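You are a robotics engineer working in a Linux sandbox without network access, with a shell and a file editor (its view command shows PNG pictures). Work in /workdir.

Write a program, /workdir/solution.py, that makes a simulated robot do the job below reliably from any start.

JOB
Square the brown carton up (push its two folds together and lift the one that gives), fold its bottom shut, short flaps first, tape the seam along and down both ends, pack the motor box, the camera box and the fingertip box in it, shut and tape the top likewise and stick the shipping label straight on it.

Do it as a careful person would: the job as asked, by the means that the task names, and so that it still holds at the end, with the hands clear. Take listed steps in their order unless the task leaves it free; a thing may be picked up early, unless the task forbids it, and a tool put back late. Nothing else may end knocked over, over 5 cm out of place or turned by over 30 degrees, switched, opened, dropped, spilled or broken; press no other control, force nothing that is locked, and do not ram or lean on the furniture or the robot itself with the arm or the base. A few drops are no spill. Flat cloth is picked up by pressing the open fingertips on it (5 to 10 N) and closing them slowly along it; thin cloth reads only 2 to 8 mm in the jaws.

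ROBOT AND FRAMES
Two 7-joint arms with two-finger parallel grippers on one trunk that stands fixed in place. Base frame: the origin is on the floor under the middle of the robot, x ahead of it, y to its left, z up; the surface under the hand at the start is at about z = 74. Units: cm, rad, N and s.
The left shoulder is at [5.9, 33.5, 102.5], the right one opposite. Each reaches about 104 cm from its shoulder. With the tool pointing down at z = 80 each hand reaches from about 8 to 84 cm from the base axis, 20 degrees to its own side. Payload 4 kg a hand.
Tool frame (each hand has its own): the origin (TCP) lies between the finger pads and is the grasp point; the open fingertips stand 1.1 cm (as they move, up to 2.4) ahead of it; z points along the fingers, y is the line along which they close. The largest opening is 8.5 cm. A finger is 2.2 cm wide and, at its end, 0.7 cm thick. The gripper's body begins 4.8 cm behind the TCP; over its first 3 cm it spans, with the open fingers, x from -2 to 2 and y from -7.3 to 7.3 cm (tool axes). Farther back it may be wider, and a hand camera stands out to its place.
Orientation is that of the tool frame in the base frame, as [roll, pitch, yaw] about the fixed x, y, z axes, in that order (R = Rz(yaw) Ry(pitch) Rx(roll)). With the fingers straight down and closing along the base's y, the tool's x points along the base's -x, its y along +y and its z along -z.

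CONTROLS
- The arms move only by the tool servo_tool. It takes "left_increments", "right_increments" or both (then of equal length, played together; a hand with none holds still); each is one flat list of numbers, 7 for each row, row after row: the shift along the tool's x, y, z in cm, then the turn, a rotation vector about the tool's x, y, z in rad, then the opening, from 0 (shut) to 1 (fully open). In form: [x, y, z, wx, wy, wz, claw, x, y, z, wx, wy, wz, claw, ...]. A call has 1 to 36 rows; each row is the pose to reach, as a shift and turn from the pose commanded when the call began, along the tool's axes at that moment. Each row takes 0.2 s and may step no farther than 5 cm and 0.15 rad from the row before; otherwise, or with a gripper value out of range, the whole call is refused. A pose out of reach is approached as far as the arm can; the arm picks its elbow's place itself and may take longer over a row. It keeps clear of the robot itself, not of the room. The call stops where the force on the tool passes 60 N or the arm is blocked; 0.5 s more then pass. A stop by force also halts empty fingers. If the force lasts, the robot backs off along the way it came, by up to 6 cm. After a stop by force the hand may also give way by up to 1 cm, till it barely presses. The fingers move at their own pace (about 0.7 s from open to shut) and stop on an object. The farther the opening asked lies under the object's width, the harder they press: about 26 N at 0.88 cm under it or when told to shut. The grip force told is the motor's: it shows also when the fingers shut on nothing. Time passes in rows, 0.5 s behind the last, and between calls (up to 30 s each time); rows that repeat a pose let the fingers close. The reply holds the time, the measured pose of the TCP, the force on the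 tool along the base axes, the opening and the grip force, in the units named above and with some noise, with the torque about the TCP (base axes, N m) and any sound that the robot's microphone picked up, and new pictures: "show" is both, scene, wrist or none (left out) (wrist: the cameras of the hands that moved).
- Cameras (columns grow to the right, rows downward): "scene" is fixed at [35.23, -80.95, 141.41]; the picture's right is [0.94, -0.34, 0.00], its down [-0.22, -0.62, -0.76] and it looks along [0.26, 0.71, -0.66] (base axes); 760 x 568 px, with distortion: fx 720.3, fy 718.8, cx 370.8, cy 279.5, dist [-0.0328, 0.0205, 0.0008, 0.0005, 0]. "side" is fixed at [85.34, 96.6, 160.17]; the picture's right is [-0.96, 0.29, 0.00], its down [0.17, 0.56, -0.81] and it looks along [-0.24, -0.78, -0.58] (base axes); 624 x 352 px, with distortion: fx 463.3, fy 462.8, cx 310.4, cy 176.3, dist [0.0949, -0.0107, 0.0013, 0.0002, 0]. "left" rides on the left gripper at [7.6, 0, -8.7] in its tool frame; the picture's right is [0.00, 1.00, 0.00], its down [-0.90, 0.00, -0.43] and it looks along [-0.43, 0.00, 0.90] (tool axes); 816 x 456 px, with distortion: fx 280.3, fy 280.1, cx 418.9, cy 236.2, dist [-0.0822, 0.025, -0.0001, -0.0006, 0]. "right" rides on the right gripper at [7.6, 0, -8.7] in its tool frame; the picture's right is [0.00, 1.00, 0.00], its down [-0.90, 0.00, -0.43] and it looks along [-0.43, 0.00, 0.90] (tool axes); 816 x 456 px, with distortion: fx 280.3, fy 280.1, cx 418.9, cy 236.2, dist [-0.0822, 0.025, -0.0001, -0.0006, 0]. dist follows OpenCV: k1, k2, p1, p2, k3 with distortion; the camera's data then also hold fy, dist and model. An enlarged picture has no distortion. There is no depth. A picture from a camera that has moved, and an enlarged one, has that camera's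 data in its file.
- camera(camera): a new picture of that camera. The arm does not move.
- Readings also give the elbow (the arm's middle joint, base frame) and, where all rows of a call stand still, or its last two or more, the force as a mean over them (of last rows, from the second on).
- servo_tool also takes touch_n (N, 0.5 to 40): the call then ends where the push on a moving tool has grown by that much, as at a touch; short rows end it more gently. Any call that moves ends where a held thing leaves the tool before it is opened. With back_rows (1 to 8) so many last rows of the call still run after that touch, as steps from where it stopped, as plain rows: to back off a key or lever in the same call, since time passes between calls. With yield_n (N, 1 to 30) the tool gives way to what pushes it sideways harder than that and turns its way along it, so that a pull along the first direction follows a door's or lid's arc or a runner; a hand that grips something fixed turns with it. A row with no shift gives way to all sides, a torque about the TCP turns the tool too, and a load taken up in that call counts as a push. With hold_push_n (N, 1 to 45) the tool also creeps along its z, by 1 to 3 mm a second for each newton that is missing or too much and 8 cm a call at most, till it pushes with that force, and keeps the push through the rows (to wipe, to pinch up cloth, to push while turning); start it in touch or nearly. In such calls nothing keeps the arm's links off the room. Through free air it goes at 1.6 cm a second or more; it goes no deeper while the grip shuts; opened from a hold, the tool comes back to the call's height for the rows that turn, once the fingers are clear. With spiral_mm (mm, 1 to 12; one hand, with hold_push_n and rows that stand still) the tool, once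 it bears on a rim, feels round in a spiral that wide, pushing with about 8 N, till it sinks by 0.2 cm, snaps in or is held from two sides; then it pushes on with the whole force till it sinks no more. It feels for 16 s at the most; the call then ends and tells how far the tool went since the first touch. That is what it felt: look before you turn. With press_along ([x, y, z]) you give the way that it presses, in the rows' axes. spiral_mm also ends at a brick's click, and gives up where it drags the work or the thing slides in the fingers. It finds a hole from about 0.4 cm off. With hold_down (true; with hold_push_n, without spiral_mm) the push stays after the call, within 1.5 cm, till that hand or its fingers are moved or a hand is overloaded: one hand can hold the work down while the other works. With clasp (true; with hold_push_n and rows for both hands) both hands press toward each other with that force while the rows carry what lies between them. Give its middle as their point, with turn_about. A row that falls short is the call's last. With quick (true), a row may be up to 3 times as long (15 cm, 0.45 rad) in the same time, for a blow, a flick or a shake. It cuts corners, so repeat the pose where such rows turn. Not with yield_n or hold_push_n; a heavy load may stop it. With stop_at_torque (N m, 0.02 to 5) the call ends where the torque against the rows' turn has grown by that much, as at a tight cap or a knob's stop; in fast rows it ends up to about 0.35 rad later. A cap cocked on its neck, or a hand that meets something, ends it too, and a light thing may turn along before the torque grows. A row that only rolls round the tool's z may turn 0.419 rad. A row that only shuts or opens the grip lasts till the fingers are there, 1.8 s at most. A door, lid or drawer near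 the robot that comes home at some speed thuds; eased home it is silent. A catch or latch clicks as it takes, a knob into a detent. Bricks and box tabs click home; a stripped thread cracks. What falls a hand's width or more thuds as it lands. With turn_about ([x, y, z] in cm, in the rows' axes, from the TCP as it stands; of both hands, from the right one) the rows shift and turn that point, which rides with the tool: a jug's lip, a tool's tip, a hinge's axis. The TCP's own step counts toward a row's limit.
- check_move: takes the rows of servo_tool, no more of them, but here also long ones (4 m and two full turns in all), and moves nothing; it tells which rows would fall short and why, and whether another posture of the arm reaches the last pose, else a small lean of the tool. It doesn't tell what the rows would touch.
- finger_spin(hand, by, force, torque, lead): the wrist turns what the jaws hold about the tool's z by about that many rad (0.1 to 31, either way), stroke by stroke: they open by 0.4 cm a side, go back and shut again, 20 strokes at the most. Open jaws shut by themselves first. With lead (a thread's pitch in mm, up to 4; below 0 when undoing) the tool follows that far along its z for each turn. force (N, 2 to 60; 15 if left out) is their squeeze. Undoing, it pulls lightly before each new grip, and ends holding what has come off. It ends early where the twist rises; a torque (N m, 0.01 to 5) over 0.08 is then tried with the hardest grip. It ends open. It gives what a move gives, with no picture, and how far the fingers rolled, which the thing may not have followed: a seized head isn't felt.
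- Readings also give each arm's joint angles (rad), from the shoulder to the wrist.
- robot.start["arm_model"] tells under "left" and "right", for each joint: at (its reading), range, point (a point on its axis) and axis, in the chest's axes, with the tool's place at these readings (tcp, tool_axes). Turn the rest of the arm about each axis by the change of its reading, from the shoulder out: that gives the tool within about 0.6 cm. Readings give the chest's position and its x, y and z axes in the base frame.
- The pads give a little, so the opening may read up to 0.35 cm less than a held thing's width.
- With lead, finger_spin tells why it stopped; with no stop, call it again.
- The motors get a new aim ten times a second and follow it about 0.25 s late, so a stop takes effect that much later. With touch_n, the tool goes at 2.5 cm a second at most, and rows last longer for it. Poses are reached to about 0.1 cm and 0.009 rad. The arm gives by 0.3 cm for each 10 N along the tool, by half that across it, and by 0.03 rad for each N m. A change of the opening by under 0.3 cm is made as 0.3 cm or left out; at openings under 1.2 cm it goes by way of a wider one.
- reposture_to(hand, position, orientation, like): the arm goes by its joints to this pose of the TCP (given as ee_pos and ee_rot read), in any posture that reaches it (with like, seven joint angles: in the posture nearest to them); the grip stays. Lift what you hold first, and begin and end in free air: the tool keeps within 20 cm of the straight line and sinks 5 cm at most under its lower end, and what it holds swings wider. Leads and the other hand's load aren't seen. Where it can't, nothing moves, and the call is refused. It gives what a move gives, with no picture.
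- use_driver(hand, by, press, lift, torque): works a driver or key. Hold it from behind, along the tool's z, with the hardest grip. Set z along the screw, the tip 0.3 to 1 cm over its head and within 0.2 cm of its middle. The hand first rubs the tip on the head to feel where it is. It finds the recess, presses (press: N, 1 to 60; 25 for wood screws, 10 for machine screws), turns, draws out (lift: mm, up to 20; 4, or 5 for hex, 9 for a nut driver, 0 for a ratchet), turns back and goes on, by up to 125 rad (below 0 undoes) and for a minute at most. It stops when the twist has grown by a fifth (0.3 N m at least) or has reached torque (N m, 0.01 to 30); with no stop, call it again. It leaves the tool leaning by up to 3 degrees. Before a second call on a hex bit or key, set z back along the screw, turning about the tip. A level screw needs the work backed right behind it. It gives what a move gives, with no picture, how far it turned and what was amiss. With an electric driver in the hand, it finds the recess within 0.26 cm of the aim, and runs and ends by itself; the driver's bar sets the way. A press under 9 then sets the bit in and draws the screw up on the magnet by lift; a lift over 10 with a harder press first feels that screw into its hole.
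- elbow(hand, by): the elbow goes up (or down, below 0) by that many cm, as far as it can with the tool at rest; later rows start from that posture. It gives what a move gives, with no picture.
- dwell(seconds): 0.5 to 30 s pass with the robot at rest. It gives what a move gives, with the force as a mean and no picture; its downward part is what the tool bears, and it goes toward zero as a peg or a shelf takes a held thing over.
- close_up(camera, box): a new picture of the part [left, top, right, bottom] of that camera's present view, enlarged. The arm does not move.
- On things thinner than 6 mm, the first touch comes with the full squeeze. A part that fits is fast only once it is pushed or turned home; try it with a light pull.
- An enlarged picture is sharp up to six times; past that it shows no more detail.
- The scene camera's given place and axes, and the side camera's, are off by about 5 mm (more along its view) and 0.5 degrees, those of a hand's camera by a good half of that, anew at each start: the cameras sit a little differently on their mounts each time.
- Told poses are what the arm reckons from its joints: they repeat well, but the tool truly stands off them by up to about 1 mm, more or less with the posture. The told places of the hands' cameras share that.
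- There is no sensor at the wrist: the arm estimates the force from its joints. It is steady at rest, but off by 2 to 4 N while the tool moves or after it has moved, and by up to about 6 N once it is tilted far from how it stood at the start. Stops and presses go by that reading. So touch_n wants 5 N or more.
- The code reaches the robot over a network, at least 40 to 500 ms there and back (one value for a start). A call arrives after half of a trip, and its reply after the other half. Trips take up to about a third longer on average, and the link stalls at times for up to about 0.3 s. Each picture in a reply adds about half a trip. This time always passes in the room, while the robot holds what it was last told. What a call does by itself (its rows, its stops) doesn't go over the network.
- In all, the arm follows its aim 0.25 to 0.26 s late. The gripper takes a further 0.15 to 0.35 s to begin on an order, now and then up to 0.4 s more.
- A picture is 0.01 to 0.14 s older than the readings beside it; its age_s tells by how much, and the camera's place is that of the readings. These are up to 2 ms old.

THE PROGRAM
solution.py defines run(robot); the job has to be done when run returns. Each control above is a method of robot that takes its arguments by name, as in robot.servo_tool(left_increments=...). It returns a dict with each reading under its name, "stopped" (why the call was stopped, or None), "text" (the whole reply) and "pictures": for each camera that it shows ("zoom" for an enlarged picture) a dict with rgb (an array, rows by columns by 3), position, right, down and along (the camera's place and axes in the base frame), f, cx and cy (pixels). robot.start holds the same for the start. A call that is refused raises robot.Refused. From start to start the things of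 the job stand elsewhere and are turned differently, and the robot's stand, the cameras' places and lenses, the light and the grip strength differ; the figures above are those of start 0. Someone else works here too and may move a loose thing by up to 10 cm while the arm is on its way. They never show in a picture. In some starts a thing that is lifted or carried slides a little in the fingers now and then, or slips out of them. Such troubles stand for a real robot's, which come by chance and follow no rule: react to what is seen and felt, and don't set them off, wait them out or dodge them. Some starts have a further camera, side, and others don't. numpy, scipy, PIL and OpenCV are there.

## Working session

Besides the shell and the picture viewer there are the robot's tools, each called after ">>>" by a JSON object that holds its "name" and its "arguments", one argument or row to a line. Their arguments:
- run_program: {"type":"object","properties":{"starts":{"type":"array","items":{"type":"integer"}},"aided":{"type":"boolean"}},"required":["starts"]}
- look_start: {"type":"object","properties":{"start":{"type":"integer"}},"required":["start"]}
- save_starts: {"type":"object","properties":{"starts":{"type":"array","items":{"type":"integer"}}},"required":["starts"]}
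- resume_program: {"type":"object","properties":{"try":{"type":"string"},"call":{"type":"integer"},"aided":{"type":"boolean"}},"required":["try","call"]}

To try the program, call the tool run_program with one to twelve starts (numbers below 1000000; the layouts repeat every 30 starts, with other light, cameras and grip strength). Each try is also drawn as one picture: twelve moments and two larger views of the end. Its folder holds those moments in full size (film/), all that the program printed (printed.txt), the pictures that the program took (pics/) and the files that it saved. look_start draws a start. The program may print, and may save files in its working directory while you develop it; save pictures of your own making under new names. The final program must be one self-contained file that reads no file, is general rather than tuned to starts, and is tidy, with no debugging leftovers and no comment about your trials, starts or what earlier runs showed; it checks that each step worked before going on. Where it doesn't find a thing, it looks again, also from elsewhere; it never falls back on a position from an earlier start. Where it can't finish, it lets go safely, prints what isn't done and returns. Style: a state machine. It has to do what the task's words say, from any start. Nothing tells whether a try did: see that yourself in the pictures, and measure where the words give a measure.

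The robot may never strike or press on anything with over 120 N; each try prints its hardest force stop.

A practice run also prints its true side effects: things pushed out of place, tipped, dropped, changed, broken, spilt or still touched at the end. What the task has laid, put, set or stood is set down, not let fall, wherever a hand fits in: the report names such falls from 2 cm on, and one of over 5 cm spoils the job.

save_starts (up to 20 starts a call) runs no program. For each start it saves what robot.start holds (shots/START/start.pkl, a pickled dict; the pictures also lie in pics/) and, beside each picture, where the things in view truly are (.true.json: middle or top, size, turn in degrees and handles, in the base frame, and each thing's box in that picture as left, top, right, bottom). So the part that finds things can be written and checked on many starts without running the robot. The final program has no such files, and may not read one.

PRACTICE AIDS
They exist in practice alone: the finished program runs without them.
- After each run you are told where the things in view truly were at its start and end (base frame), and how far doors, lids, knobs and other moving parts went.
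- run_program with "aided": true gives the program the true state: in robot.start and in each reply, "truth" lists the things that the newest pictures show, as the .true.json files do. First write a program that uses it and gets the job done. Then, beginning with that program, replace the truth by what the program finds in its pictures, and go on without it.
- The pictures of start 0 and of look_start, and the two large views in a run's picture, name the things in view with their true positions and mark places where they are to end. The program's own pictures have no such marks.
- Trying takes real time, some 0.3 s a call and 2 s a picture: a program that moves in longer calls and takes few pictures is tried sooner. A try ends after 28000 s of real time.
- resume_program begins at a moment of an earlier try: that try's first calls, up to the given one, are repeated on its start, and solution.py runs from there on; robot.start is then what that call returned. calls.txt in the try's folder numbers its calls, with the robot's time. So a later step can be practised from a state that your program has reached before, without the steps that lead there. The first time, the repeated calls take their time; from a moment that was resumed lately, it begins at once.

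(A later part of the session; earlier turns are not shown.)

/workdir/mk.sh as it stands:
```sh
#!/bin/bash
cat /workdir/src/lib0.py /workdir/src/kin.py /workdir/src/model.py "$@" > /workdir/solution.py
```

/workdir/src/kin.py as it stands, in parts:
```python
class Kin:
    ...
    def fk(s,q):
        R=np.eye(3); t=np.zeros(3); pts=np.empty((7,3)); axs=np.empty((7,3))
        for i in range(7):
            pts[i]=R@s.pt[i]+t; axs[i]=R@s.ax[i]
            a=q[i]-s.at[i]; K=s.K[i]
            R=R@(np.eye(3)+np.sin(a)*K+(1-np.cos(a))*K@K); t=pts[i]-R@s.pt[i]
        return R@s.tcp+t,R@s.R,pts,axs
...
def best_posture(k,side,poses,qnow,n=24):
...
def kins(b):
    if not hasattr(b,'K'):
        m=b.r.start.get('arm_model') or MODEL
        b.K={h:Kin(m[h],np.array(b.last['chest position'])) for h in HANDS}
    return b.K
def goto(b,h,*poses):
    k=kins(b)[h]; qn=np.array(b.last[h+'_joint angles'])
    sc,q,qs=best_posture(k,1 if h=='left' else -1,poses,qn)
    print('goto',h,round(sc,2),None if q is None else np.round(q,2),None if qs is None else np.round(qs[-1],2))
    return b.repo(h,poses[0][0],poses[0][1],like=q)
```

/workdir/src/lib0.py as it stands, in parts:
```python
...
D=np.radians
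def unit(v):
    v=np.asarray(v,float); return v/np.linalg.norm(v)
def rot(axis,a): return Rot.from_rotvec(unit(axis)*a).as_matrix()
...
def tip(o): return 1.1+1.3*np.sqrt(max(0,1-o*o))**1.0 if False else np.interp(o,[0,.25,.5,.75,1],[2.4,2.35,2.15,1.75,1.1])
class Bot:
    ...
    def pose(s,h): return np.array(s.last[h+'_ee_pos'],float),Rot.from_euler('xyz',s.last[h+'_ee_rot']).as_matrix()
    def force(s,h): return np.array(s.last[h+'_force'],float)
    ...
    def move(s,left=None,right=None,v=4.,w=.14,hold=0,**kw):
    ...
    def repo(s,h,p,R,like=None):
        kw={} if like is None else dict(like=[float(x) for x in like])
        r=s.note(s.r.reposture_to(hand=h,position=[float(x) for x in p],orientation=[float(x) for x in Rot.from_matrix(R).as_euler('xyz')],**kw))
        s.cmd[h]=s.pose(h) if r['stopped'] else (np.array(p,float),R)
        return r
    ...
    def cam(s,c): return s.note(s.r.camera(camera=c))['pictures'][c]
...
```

```bash
cd /workdir; tail -1 runs/015_start17/calls.txt
cat > src/common.py <<'E'
def ang(b):
    T=b.truth
    return ' '.join('%s:%.0f'%(''.join(w[0] if w!='back' else 'B' for w in n.split()[2:]),t['now']) for n,t in sorted(T.items()) if 'now' in t and 'carton' in n and 'back wall' not in n)
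def see(b,t,cams=('scene',)):
    for c in cams: b.cam(c)
    c=b.truth.get('brown carton',{})
    print(t,'t%.0f'%b.last['clock'],np.round(b.force('left'),0),np.round(b.force('right'),0),ang(b),c.get('centre'),c.get('yaw'),c.get('tilt'))
def clasp_pose(side,C,half,a,splay=40,o=.5,yaw=0,cam=1):
    # a: angle of hand's backward direction from vertical toward +x
    Rz=rot(Z,yaw); out=Rz@Y*side; back=Rz@np.array([np.sin(D(a)),0,np.cos(D(a))])
    z=-(back*np.cos(D(splay))+out*np.sin(D(splay)))
    xin=unit(-out-z*(-out@z))
    R=np.stack([xin*cam,np.cross(z,xin*cam),z],1)
    return (np.array(C)+out*half-z*tip(o)-xin*1.1,R,o)
E
cat > src/e4.py <<'E'
def run(robot):
    b=Bot(robot); see(b,'s',('scene','side'))
    b.move(left=[(b.cmd['left'][0]+Z*1.5,),(b.cmd['left'][0]-X*4+Z*3,),(b.cmd['left'][0]-X*5+Z*26+Y*8,)],right=[(b.cmd['right'][0]+Z*22,)])
    see(b,'free')
    C0=(np.array(b.truth['brown carton left wall']['centre'])+b.truth['brown carton right wall']['centre'])/2
    a0=-25
    def P(side,k,half,dz=0):
        C=C0+Z*(dz+np.interp(k,[0,.15,.4,.6,.85,1],[1,5,8.5,8.5,7.5,5.5])*(k>0))
        return clasp_pose(side,C,half,a0+90*k,splay=35,cam=-1)
    for h,s in (('left',1),('right',-1)):
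        goto(b,h,P(s,0,14,18),P(s,0,14),P(s,.5,11),P(s,1,11))
    b.move(left=[P(1,0,14)],right=[P(-1,0,14)])
    b.move(left=[P(1,0,10.6)],right=[P(-1,0,10.6)],v=.5,hold=2); see(b,'clasp')
    ks=np.linspace(0,1,13)[1:]
    b.move(left=[P(1,k,10.6) for k in ks[:6]],right=[P(-1,k,10.6) for k in ks[:6]],v=1,w=.07); see(b,'half')
    b.move(left=[P(1,k,10.6) for k in ks[6:]],right=[P(-1,k,10.6) for k in ks[6:]],v=1,w=.07); see(b,'full',('scene','side'))
    b.move(left=[P(1,1,10.6,-.8)],right=[P(-1,1,10.6,-.8)],v=.3); see(b,'down')
    b.move(left=[P(1,1,14,-.8)],right=[P(-1,1,14,-.8)],v=.5); see(b,'rel',('scene','side'))
E
./mk.sh src/common.py src/e4.py
```

```text
103 240.0 s camera
```

>>> {"name": "resume_program", "arguments": {
  "try": "015_start17",
  "call": 103,
  "aided": true
}}

```text
start 17: the program crashed; ended at 254 s after 6 calls; force stops 0; side effects: none; picture: runs/016_start17/film.png
truly, at the start (base frame, cm): brown carton middle [47.5, -15.9, 74.2], turned -90.0 degrees; motor box middle [34.8, 15.4, 76.0], turned -173.0 degrees; brown carton inside top [43.0, -15.9, 83.4], turned -90.0 degrees; camera box middle [37.1, 24.5, 75.7], turned 124.0 degrees; fingertip box middle [47.4, 11.3, 75.5], turned -44.0 degrees; shipping label middle [59.0, 8.0, 81.5], turned -90.0 degrees; label feeder middle [61.6, 8.0, 77.7], turned -90.0 degrees; masking tape middle [58.5, 27.0, 75.2], turned -90.0 degrees; brown carton back wall middle [47.5, -34.1, 75.2], turned to 178.0 degrees (shut 90.0, open 0.0); brown carton right wall middle [47.5, -36.0, 74.5], turned to 2.0 degrees (shut 90.0, open 0.0); brown carton back bottom flap middle [37.8, -34.1, 75.2], turned to 0.0 degrees (shut 90.0, open 0.0); brown carton back top flap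 middle [57.2, -34.1, 75.2], turned to 0.0 degrees (shut 90.0, open 0.0); brown carton left wall middle [47.5, -14.0, 74.9], turned to 2.0 degrees (shut 90.0, open 0.0); brown carton right bottom flap middle [38.2, -36.0, 74.5], turned to -0.0 degrees (shut 90.0, open 0.0); brown carton right top flap middle [56.8, -36.0, 74.5], turned to -0.0 degrees (shut 90.0, open 0.0); brown carton left bottom flap middle [38.2, -14.0, 74.9], turned to 0.0 degrees (shut 90.0, open 0.0)
truly, at the end (base frame, cm): brown carton middle [44.6, -17.5, 74.2], turned -90.0 degrees; motor box middle [34.8, 15.4, 76.0], turned -173.0 degrees; camera box middle [37.1, 24.5, 75.7], turned 124.0 degrees; shipping label middle [59.0, 8.0, 81.5], turned -90.0 degrees; brown carton back wall middle [44.6, -16.4, 92.7], turned to 86.7 degrees (shut 90.0, open 0.0); brown carton left wall middle [44.6, -5.8, 83.4], turned to 93.3 degrees (shut 90.0, open 0.0); brown carton back bottom flap middle [34.9, -16.4, 92.7], turned to 0.0 degrees (shut 90.0, open 0.0); brown carton back top flap middle [54.3, -16.4, 92.7], turned to 0.0 degrees (shut 90.0, open 0.0); brown carton left bottom flap middle [35.3, -5.7, 83.4], turned to 0.0 degrees (shut 90.0, open 0.0); brown carton left top flap middle [53.9, -5.8, 83.4], turned to 0.0 degrees (shut 90.0, open 0.0); brown carton right wall middle [44.5, -28.1, 83.5], turned to 93.3 degrees (shut 90.0, open 0.0); label feeder middle [61.6, 8.0, 77.7], turned -90.0 degrees; brown carton right top flap middle [53.8, -28.2, 83.4], turned to -0.0 degrees (shut 90.0, open 0.0); red tape gun middle [50.9, -59.6, 76.9], turned 10.0 degrees; brown carton right bottom flap middle [35.3, -28.1, 83.4], turned to -0.0 degrees (shut 90.0, open 0.0); brown carton front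 bottom flap middle [34.9, -17.5, 74.2], turned to -0.0 degrees (shut 90.0, open 0.0)
truly, parts that move: brown carton back wall turns from 90 (shut) to 0 (open) degrees: 178 at the start, 45 to 178 on the way, 86.7 at the end; brown carton right wall turns from 90 (shut) to 0 (open) degrees: 2 at the start, 2 to 135 on the way, 93.3 at the end; brown carton back bottom flap turns from 90 (shut) to 0 (open) degrees: 0 at the start, 0 to 0 on the way, 0 at the end; brown carton back top flap turns from 90 (shut) to 0 (open) degrees: 0 at the start, 0 to 0 on the way, 0 at the end; brown carton left wall turns from 90 (shut) to 0 (open) degrees: 2 at the start, 2 to 135 on the way, 93.3 at the end; brown carton right bottom flap turns from 90 (shut) to 0 (open) degrees: -0 at the start, -0 to -0 on the way, -0 at the end; brown carton right top flap turns from 90 (shut) to 0 (open) degrees: -0 at the start, -0 to -0 on the way, -0 at the end; brown carton left bottom flap turns from 90 (shut) to 0 (open) degrees: 0 at the start, 0 to 0 on the way, 0 at the end
s t240 [ 1.  2. 13.] [-0.  0.  1.] Bbf:0 fbf:-0 ftf:0 lbf:0 ltf:0 lw:93 rbf:-0 rtf:-0 rw:93 [44.6, -17.5, 74.2] -90.0 0
free t245 [ 1. -1. -0.] [-1. -1.  0.] Bbf:0 Btf:0 fbf:-0 ftf:0 lbf:0 ltf:0 lw:93 rbf:-0 rtf:-0 rw:93 [44.6, -17.5, 74.2] -90.0 0
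goto left 1.13 [ 0.05  0.19 -0.55  2.04 -0.67  0.34 -1.42] [ 0.25  1.21 -0.1   0.96 -0.84  1.79 -2.12]
goto right 0.51 [-1.57  0.63 -1.49  2.   -0.08  0.8  -1.19] [-0.45  1.25 -0.55  1.01 -0.16  1.99 -2.  ]
Traceback (most recent call last):
  File "solution.py", line 188, in run
    goto(b,h,P(s,0,14,18),P(s,0,14),P(s,.5,11),P(s,1,11))
    ~~~~^^^^^^^^^^^^^^^^^^^^^^^^^^^^^^^^^^^^^^^^^^^^^^^^^
  File "solution.py", line 162, in goto
    return b.repo(h,poses[0][0],poses[0][1],like=q)
           ~~~~~~^^^^^^^^^^^^^^^^^^^^^^^^^^^^^^^^^^
  File "solution.py", line 70, in repo
    r=s.note(s.r.reposture_to(hand=h,position=[float(x) for x in p],orientation=[float(x) for x in Rot.from_matrix(R).as_euler('xyz')],**kw))
             ~~~~~~~~~~~~~~~~^^^^^^^^^^^^^^^^^^^^^^^^^^^^^^^^^^^^^^^^^^^^^^^^^^^^^^^^^^^^^^^^^^^^^^^^^^^^^^^^^^^^^^^^^^^^^^^^^^^^^^^^^^^^^^^
Refused: it found no way there; nothing moved
```

```bash
cd /workdir; python3 - <<'E'
s=open('src/kin.py').read()
i=s.index('def goto(')
s=s[:i]+'''HAND_BALLS=np.array([[0,0,0,2.5],[0,4,-1,2],[0,-4,-1,2],[0,4.5,-5.5,3],[0,-4.5,-5.5,3],[0,0,-9,4.2],[0,0,-14,4.7],[7.6,0,-8.7,2.8],[5.5,3,-15.5,3.5],[5.5,-3,-15.5,3.5]])
def balls(k,q,load=None):
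    p,R,pts,_=k.fk(q)
    H=HAND_BALLS if load is None else np.vstack([HAND_BALLS,load])
    t=np.linspace(0,1,5)[:,None]
    links=np.vstack([pts[6]+(pts[5]-pts[6])*t[1::2],pts[5]+(pts[3]-pts[5])*t,pts[3]+(pts[1]-pts[3])*t[1:4]])
    return np.vstack([np.c_[H[:,:3]@R.T+p,H[:,3]],np.c_[links,np.full(len(links),5.5)]])
def clearance(k,q,other,floor,load=None):
    B=balls(k,q,load)
    c=np.where(B[:,0]+B[:,3]>17,B[:,2]-B[:,3]-floor,B[:,2]-B[:,3]-80).min()
    c=min(c,(88-B[:,0]-B[:,3]).min(),(np.hypot(B[:,0]+3,B[:,1])-B[:,3]-8).min())
    own=np.array([[*k.pt[1],7],[*k.pt[0],7]])
    for O,M in ((other,B),(own,B[:-8])):
        c=min(c,(np.linalg.norm(M[:,None,:3]-O[None,:,:3],axis=2)-M[:,None,3]-O[None,:,3]).min()-2)
    return c
def joint_line(a,b,step=.12): return [a+(b-a)*t for t in np.linspace(0,1,2+int(np.abs(b-a).max()/step))]
def transit(b,h,qg,floor=104,load=None):
    K=kins(b); k=K[h]; oh='left' if h=='right' else 'right'
    other=balls(K[oh],b.last[oh+'_joint angles']); q0=np.array(b.last[h+'_joint angles'])
    need=min(0,clearance(k,q0,other,floor,load),clearance(k,qg,other,floor,load))-.5
    ok=lambda a,c:all(clearance(k,q,other,floor,load)>need for q in joint_line(a,c))
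    path=[q0,qg]; rg=np.random.default_rng(0)
    if not ok(q0,qg):
        for i in range(400):
            v=np.clip((q0+qg)/2+rg.normal(size=7)*(.15+i/400)*[.5,.6,.6,.6,1,1,1],k.lo+.1,k.hi-.1)
            if clearance(k,v,other,floor,load)>need and ok(q0,v) and ok(v,qg): path=[q0,v,qg]; break
        else: print('NO PATH')
    def go(a,c,depth=0):
        P=np.array([k.fk(q)[0] for q in joint_line(a,c)])
        d=P[-1]-P[0]; t=np.clip((P-P[0])@d/max(d@d,1e-6),0,1)
        if np.linalg.norm(P-P[0]-t[:,None]*d,axis=1).max()<16 and P[:,2].min()>min(P[0,2],P[-1,2])-3.5 or depth>2:
            try: return b.repo(h,*k.fk(c)[:2],like=c)
            except b.r.Refused as e:
                print('refused',e)
                if depth>3: raise
        go(a,(a+c)/2,depth+1); go((a+c)/2,c,depth+1)
    for a,c in zip(path,path[1:]): go(a,c)
def goto(b,h,*poses,floor=104,load=None):
    k=kins(b)[h]; qn=np.array(b.last[h+'_joint angles'])
    sc,q,qs=best_posture(k,1 if h=='left' else -1,poses,qn)
    print('goto',h,round(sc,2),None if q is None else np.round(q,2),None if qs is None else np.round(qs[-1],2))
    transit(b,h,q,floor,load)
    b.cmd[h]=b.pose(h); b.move(**{h:poses[0]})
'''
open('src/kin.py','w').write(s)
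E
sed -i 's/goto(b,h,P(s,0,14,18),P(s,0,14),P(s,.5,11),P(s,1,11))/goto(b,h,P(s,0,14,18),P(s,0,14),P(s,.5,11),P(s,1,11),floor=96)/' src/e4.py; ./mk.sh src/common.py src/e4.py
```

```text
(no output)
```

>>> {"name": "resume_program", "arguments": {
  "try": "015_start17",
  "call": 103,
  "aided": true
}}

```text
start 17: the program ran to its end; ended at 281 s after 23 calls; force stops 0; side effects: none; picture: runs/017_start17/film.png
truly, at the start (base frame, cm): brown carton middle [47.5, -15.9, 74.2], turned -90.0 degrees; motor box middle [34.8, 15.4, 76.0], turned -173.0 degrees; brown carton inside top [43.0, -15.9, 83.4], turned -90.0 degrees; camera box middle [37.1, 24.5, 75.7], turned 124.0 degrees; fingertip box middle [47.4, 11.3, 75.5], turned -44.0 degrees; shipping label middle [59.0, 8.0, 81.5], turned -90.0 degrees; label feeder middle [61.6, 8.0, 77.7], turned -90.0 degrees; masking tape middle [58.5, 27.0, 75.2], turned -90.0 degrees; brown carton back wall middle [47.5, -34.1, 75.2], turned to 178.0 degrees (shut 90.0, open 0.0); brown carton right wall middle [47.5, -36.0, 74.5], turned to 2.0 degrees (shut 90.0, open 0.0); brown carton back bottom flap middle [37.8, -34.1, 75.2], turned to 0.0 degrees (shut 90.0, open 0.0); brown carton back top flap middle [57.2, -34.1, 75.2], turned to 0.0 degrees (shut 90.0, open 0.0); brown carton left wall middle [47.5, -14.0, 74.9], turned to 2.0 degrees (shut 90.0, open 0.0); brown carton right bottom flap middle [38.2, -36.0, 74.5], turned to -0.0 degrees (shut 90.0, open 0.0); brown carton right top flap middle [56.8, -36.0, 74.5], turned to -0.0 degrees (shut 90.0, open 0.0); brown carton left bottom flap middle [38.2, -14.0, 74.9], turned to 0.0 degrees (shut 90.0, open 0.0)
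truly, at the end (base frame, cm): brown carton middle [35.4, -17.1, 88.2], turned -90.0 degrees; motor box middle [34.8, 15.4, 76.0], turned -173.0 degrees; brown carton inside top [44.6, -17.1, 92.7], turned -90.0 degrees; camera box middle [37.1, 24.5, 75.7], turned 124.0 degrees; fingertip box middle [47.4, 11.3, 75.5], turned -44.0 degrees; shipping label middle [59.0, 8.0, 81.5], turned -90.0 degrees; brown carton left wall middle [44.7, -5.8, 88.2], turned to 90.7 degrees (shut 90.0, open 0.0); brown carton right wall middle [44.6, -28.2, 88.2], turned to 90.7 degrees (shut 90.0, open 0.0); brown carton left bottom flap middle [44.7, -5.8, 97.5], turned to 0.0 degrees (shut 90.0, open 0.0); brown carton right bottom flap middle [44.6, -28.2, 97.5], turned to -0.0 degrees (shut 90.0, open 0.0); brown carton right top flap middle [44.6, -28.2, 79.0], turned to -0.0 degrees (shut 90.0, open 0.0); brown carton left top flap middle [44.7, -5.8, 79.0], turned to 0.0 degrees (shut 90.0, open 0.0); brown carton back wall middle [53.9, -16.9, 88.2], turned to 89.3 degrees (shut 90.0, open 0.0); brown carton back bottom flap middle [53.9, -16.9, 97.9], turned to 0.0 degrees (shut 90.0, open 0.0); brown carton back top flap middle [54.0, -17.0, 78.6], turned to -0.4 degrees (shut 90.0, open 0.0); brown carton front bottom flap middle [35.4, -17.1, 97.9], turned to 0.0 degrees (shut 90.0, open 0.0)
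truly, parts that move: brown carton back wall turns from 90 (shut) to 0 (open) degrees: 178 at the start, 86.7 to 178 on the way, 89.3 at the end; brown carton right wall turns from 90 (shut) to 0 (open) degrees: 2 at the start, 2 to 93.3 on the way, 90.7 at the end; brown carton back bottom flap turns from 90 (shut) to 0 (open) degrees: 0 at the start, 0 to 0 on the way, 0 at the end; brown carton back top flap turns from 90 (shut) to 0 (open) degrees: 0 at the start, -0.4 to 0 on the way, -0.4 at the end; brown carton left wall turns from 90 (shut) to 0 (open) degrees: 2 at the start, 2 to 93.3 on the way, 90.7 at the end; brown carton right bottom flap turns from 90 (shut) to 0 (open) degrees: -0 at the start, -0 to -0 on the way, -0 at the end; brown carton right top flap turns from 90 (shut) to 0 (open) degrees: -0 at the start, -0 to -0 on the way, -0 at the end; brown carton left bottom flap turns from 90 (shut) to 0 (open) degrees: 0 at the start, 0 to 0 on the way, 0 at the end
s t240 [ 1.  2. 13.] [-0.  0.  1.] Bbf:0 fbf:-0 ftf:0 lbf:0 ltf:0 lw:93 rbf:-0 rtf:-0 rw:93 [44.6, -17.5, 74.2] -90.0 0
free t245 [ 1. -0. -0.] [-1. -1.  1.] Bbf:0 Btf:0 fbf:-0 ftf:0 lbf:0 ltf:0 lw:93 rbf:-0 rtf:-0 rw:93 [44.6, -17.5, 74.2] -90.0 0
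goto left 1.12 [ 0.05  0.19 -0.55  2.04 -0.67  0.34 -1.42] [ 0.25  1.21 -0.1   0.95 -0.84  1.79 -2.12]
goto right 0.49 [-1.57  0.63 -1.49  2.   -0.08  0.8  -1.19] [-0.45  1.25 -0.55  1.   -0.16  1.99 -2.  ]
clasp t267 [-1. 14.  5.] [ -0. -14.   2.] Bbf:0 Btf:0 fbf:0 ftf:0 lbf:0 ltf:0 lw:91 rbf:-0 rtf:-0 rw:91 [44.8, -17.3, 74.2] -91.0 0
half t272 [-1. 12. -1.] [  1. -11.  -1.] Bbf:0 Btf:0 fbf:0 ftf:0 lbf:0 ltf:0 lw:92 rbf:-0 rtf:-0 rw:92 [38.4, -17.2, 85.2] -91.0 45
full t275 [ 1. 14.  0.] [  1. -12.   1.] Bbf:0 Btf:0 fbf:0 ftf:0 lbf:0 ltf:0 lw:92 rbf:-0 rtf:-0 rw:92 [35.5, -17.1, 88.6] -91.0 90
down t278 [ 2. 14.  6.] [ -1. -15.   4.] Bbf:0 Btf:-0 fbf:0 ftf:0 lbf:0 ltf:0 lw:91 rbf:-0 rtf:-0 rw:91 [35.5, -17.1, 88.2] -91.0 90
STOP: stopped in row 4 (right hand): the held thing left the tool; the commanded pose is now the
rel t280 [ 1. -3. -0.] [0. 4. 1.] Bbf:0 Btf:-0 fbf:0 ftf:0 lbf:0 ltf:0 lw:91 rbf:-0 rtf:-0 rw:91 [35.4, -17.1, 88.2] -90.0 90
```

```bash
cd /workdir && ls && cat mk.sh && cat src/lib0.py && cat src/common.py
```

```text
mk.sh
pics
runs
shots
solution.py
src
start0
tmp
#!/bin/bash
cat /workdir/src/lib0.py /workdir/src/kin.py /workdir/src/model.py "$@" > /workdir/solution.py
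import numpy as np, cv2, time
from scipy.spatial.transform import Rotation as Rot
HANDS=('left','right')
X,Y,Z=np.eye(3)
D=np.radians
def unit(v):
    v=np.asarray(v,float); return v/np.linalg.norm(v)
def rot(axis,a): return Rot.from_rotvec(unit(axis)*a).as_matrix()
def frame(z,y):
    z=unit(z); y=np.asarray(y,float); y=unit(y-z*(y@z)); return np.stack([np.cross(y,z),y,z],1)
DOWN=frame(-Z,Y)
def tip(o): return 1.1+1.3*np.sqrt(max(0,1-o*o))**1.0 if False else np.interp(o,[0,.25,.5,.75,1],[2.4,2.35,2.15,1.75,1.1])
class Bot:
    def __init__(s,robot):
        s.r=robot; s.last=robot.start if 'left_ee_pos' in robot.start else robot.dwell(seconds=.5); s.cmd={}; s.op={}; s.truth={}
        for h in HANDS:
            s.cmd[h]=s.pose(h); s.op[h]=float(np.clip(s.last[h+'_gripper_width']/8.5,0,1))
            if s.last[h+'_grip_force']>8: s.op[h]=0.
        s.note(robot.start)
    def note(s,r):
        if 'left_ee_pos' in r: s.last=r
        for t in r.get('truth',[]) or []: s.truth[t['name']]=t
        return r
    def pose(s,h): return np.array(s.last[h+'_ee_pos'],float),Rot.from_euler('xyz',s.last[h+'_ee_rot']).as_matrix()
    def force(s,h): return np.array(s.last[h+'_force'],float)
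    def rows(s,h,wps,v,w):
        p,R=s.cmd[h]; o=s.op[h]; segs=[]
        for wp in wps:
            p2=p if wp[0] is None else np.asarray(wp[0],float); R2=R if len(wp)<2 or wp[1] is None else wp[1]; o2=o if len(wp)<3 or wp[2] is None else wp[2]
            rv=Rot.from_matrix(R2@R.T).as_rotvec()
            n=max(1,int(np.ceil(max(np.linalg.norm(p2-p)/v,np.linalg.norm(rv)/w)-1e-6)))
            segs.append((p,R,p2,rv,o2,n)); p,R,o=p2,R2,o2
        return segs
    def move(s,left=None,right=None,v=4.,w=.14,hold=0,**kw):
        W={h:x for h,x in (('left',left),('right',right)) if x is not None}
        W={h:([x] if isinstance(x,tuple) else x) for h,x in W.items()}
        m=max(len(x) for x in W.values())
        W={h:x+[(None,)]*(m-len(x)) for h,x in W.items()}
        S={h:s.rows(h,x,v,w) for h,x in W.items()}
        P={h:[] for h in W}
        for k in range(m):
            n=max(S[h][k][5] for h in W)
            for h in W:
                p,R,p2,rv,o,_=S[h][k]
                P[h]+=[(p+(p2-p)*(i/n),Rot.from_rotvec(rv*i/n).as_matrix()@R,o) for i in range(1,n+1)]
        for h in W: P[h]+=[P[h][-1]]*hold
        N=len(next(iter(P.values())))
        for a in range(0,N,36):
            args={}
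            for h in W:
                p0,R0=s.cmd[h]; fl=[]
                for p,R,o in P[h][a:a+36]:
                    fl+=list(R0.T@(p-p0))+list(Rot.from_matrix(R0.T@R).as_rotvec())+[o]
                args[h+'_increments']=[float(x) for x in fl]
            r=s.note(s.r.servo_tool(**args,**kw))
            for h in W:
                p,R,o=P[h][a:a+36][-1]; s.op[h]=o
                pm,Rm=s.pose(h)
                off=np.linalg.norm(pm-p); offr=np.linalg.norm(Rot.from_matrix(Rm@R.T).as_rotvec())
                if r['stopped'] or off>3 or offr>.15 or 'hold_push_n' in kw or 'yield_n' in kw:
                    s.cmd[h]=(pm,Rm)
                    if not r['stopped'] and not kw: print('!! short',h,round(off,2),round(offr,3),'')
                else: s.cmd[h]=(p,R)
            if r['stopped']:
                for h in HANDS: s.cmd[h]=s.pose(h)
            if r['stopped']: print('STOP:',r['stopped'][:90]); break
        return r
    def repo(s,h,p,R,like=None):
        kw={} if like is None else dict(like=[float(x) for x in like])
        r=s.note(s.r.reposture_to(hand=h,position=[float(x) for x in p],orientation=[float(x) for x in Rot.from_matrix(R).as_euler('xyz')],**kw))
        s.cmd[h]=s.pose(h) if r['stopped'] else (np.array(p,float),R)
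        return r
    def grip(s,h,o,n=1): return s.move(**{h:(None,None,o)},hold=n)
    def cam(s,c): return s.note(s.r.camera(camera=c))['pictures'][c]
    def zoom(s,c,pt,cm,pic=None):
        pic=pic or s.pics0(c)
        d=np.array(pt,float)-pic['position']; dz=d@pic['along']
        u=pic['cx']+pic['f']*d@pic['right']/dz; v=pic['cy']+pic['f']*d@pic['down']/dz
        H,W=pic['rgb'].shape[:2]; hw=min(cm*pic['f']/dz,W/2); hh=hw*H/W
        u=np.clip(u,hw,W-hw); v=np.clip(v,hh,H-hh)
        return s.note(s.r.close_up(camera=c,box=[int(u-hw),int(v-hh),int(u+hw),int(v+hh)]))
    def pics0(s,c):
        if c in HANDS: return s.cam(c)
        if not hasattr(s,'p0'): s.p0={}
        if c not in s.p0: s.p0[c]=s.r.start.get('pictures',{}).get(c) or s.cam(c)
        return s.p0[c]
    def st(s,tag=''):
        L=s.last; T=s.truth
        f=lambda v:' '.join('%.1f'%x for x in v)
        ang=' '.join('%s:%.0f'%(''.join(w[0] if w!='back' else 'B' for w in n.split()[2:]),t['now']) for n,t in sorted(T.items()) if 'now' in t and 'carton' in n)
        c=T.get('brown carton')
        print(f"{tag} t={L['clock']:.0f} L[{f(L['left_ee_pos'])}] F[{f(L['left_force'])}] w{L['left_gripper_width']:.1f} R[{f(L['right_ee_pos'])}] F[{f(L['right_force'])}] w{L['right_gripper_width']:.1f} | {ang} |",(c['centre'],c['yaw'],c['tilt']) if c else None)
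def ang(b):
    T=b.truth
    return ' '.join('%s:%.0f'%(''.join(w[0] if w!='back' else 'B' for w in n.split()[2:]),t['now']) for n,t in sorted(T.items()) if 'now' in t and 'carton' in n and 'back wall' not in n)
def see(b,t,cams=('scene',)):
    for c in cams: b.cam(c)
    c=b.truth.get('brown carton',{})
    print(t,'t%.0f'%b.last['clock'],np.round(b.force('left'),0),np.round(b.force('right'),0),ang(b),c.get('centre'),c.get('yaw'),c.get('tilt'))
def clasp_pose(side,C,half,a,splay=40,o=.5,yaw=0,cam=1):
    # a: angle of hand's backward direction from vertical toward +x
    Rz=rot(Z,yaw); out=Rz@Y*side; back=Rz@np.array([np.sin(D(a)),0,np.cos(D(a))])
    z=-(back*np.cos(D(splay))+out*np.sin(D(splay)))
    xin=unit(-out-z*(-out@z))
    R=np.stack([xin*cam,np.cross(z,xin*cam),z],1)
    return (np.array(C)+out*half-z*tip(o)-xin*1.1,R,o)
```

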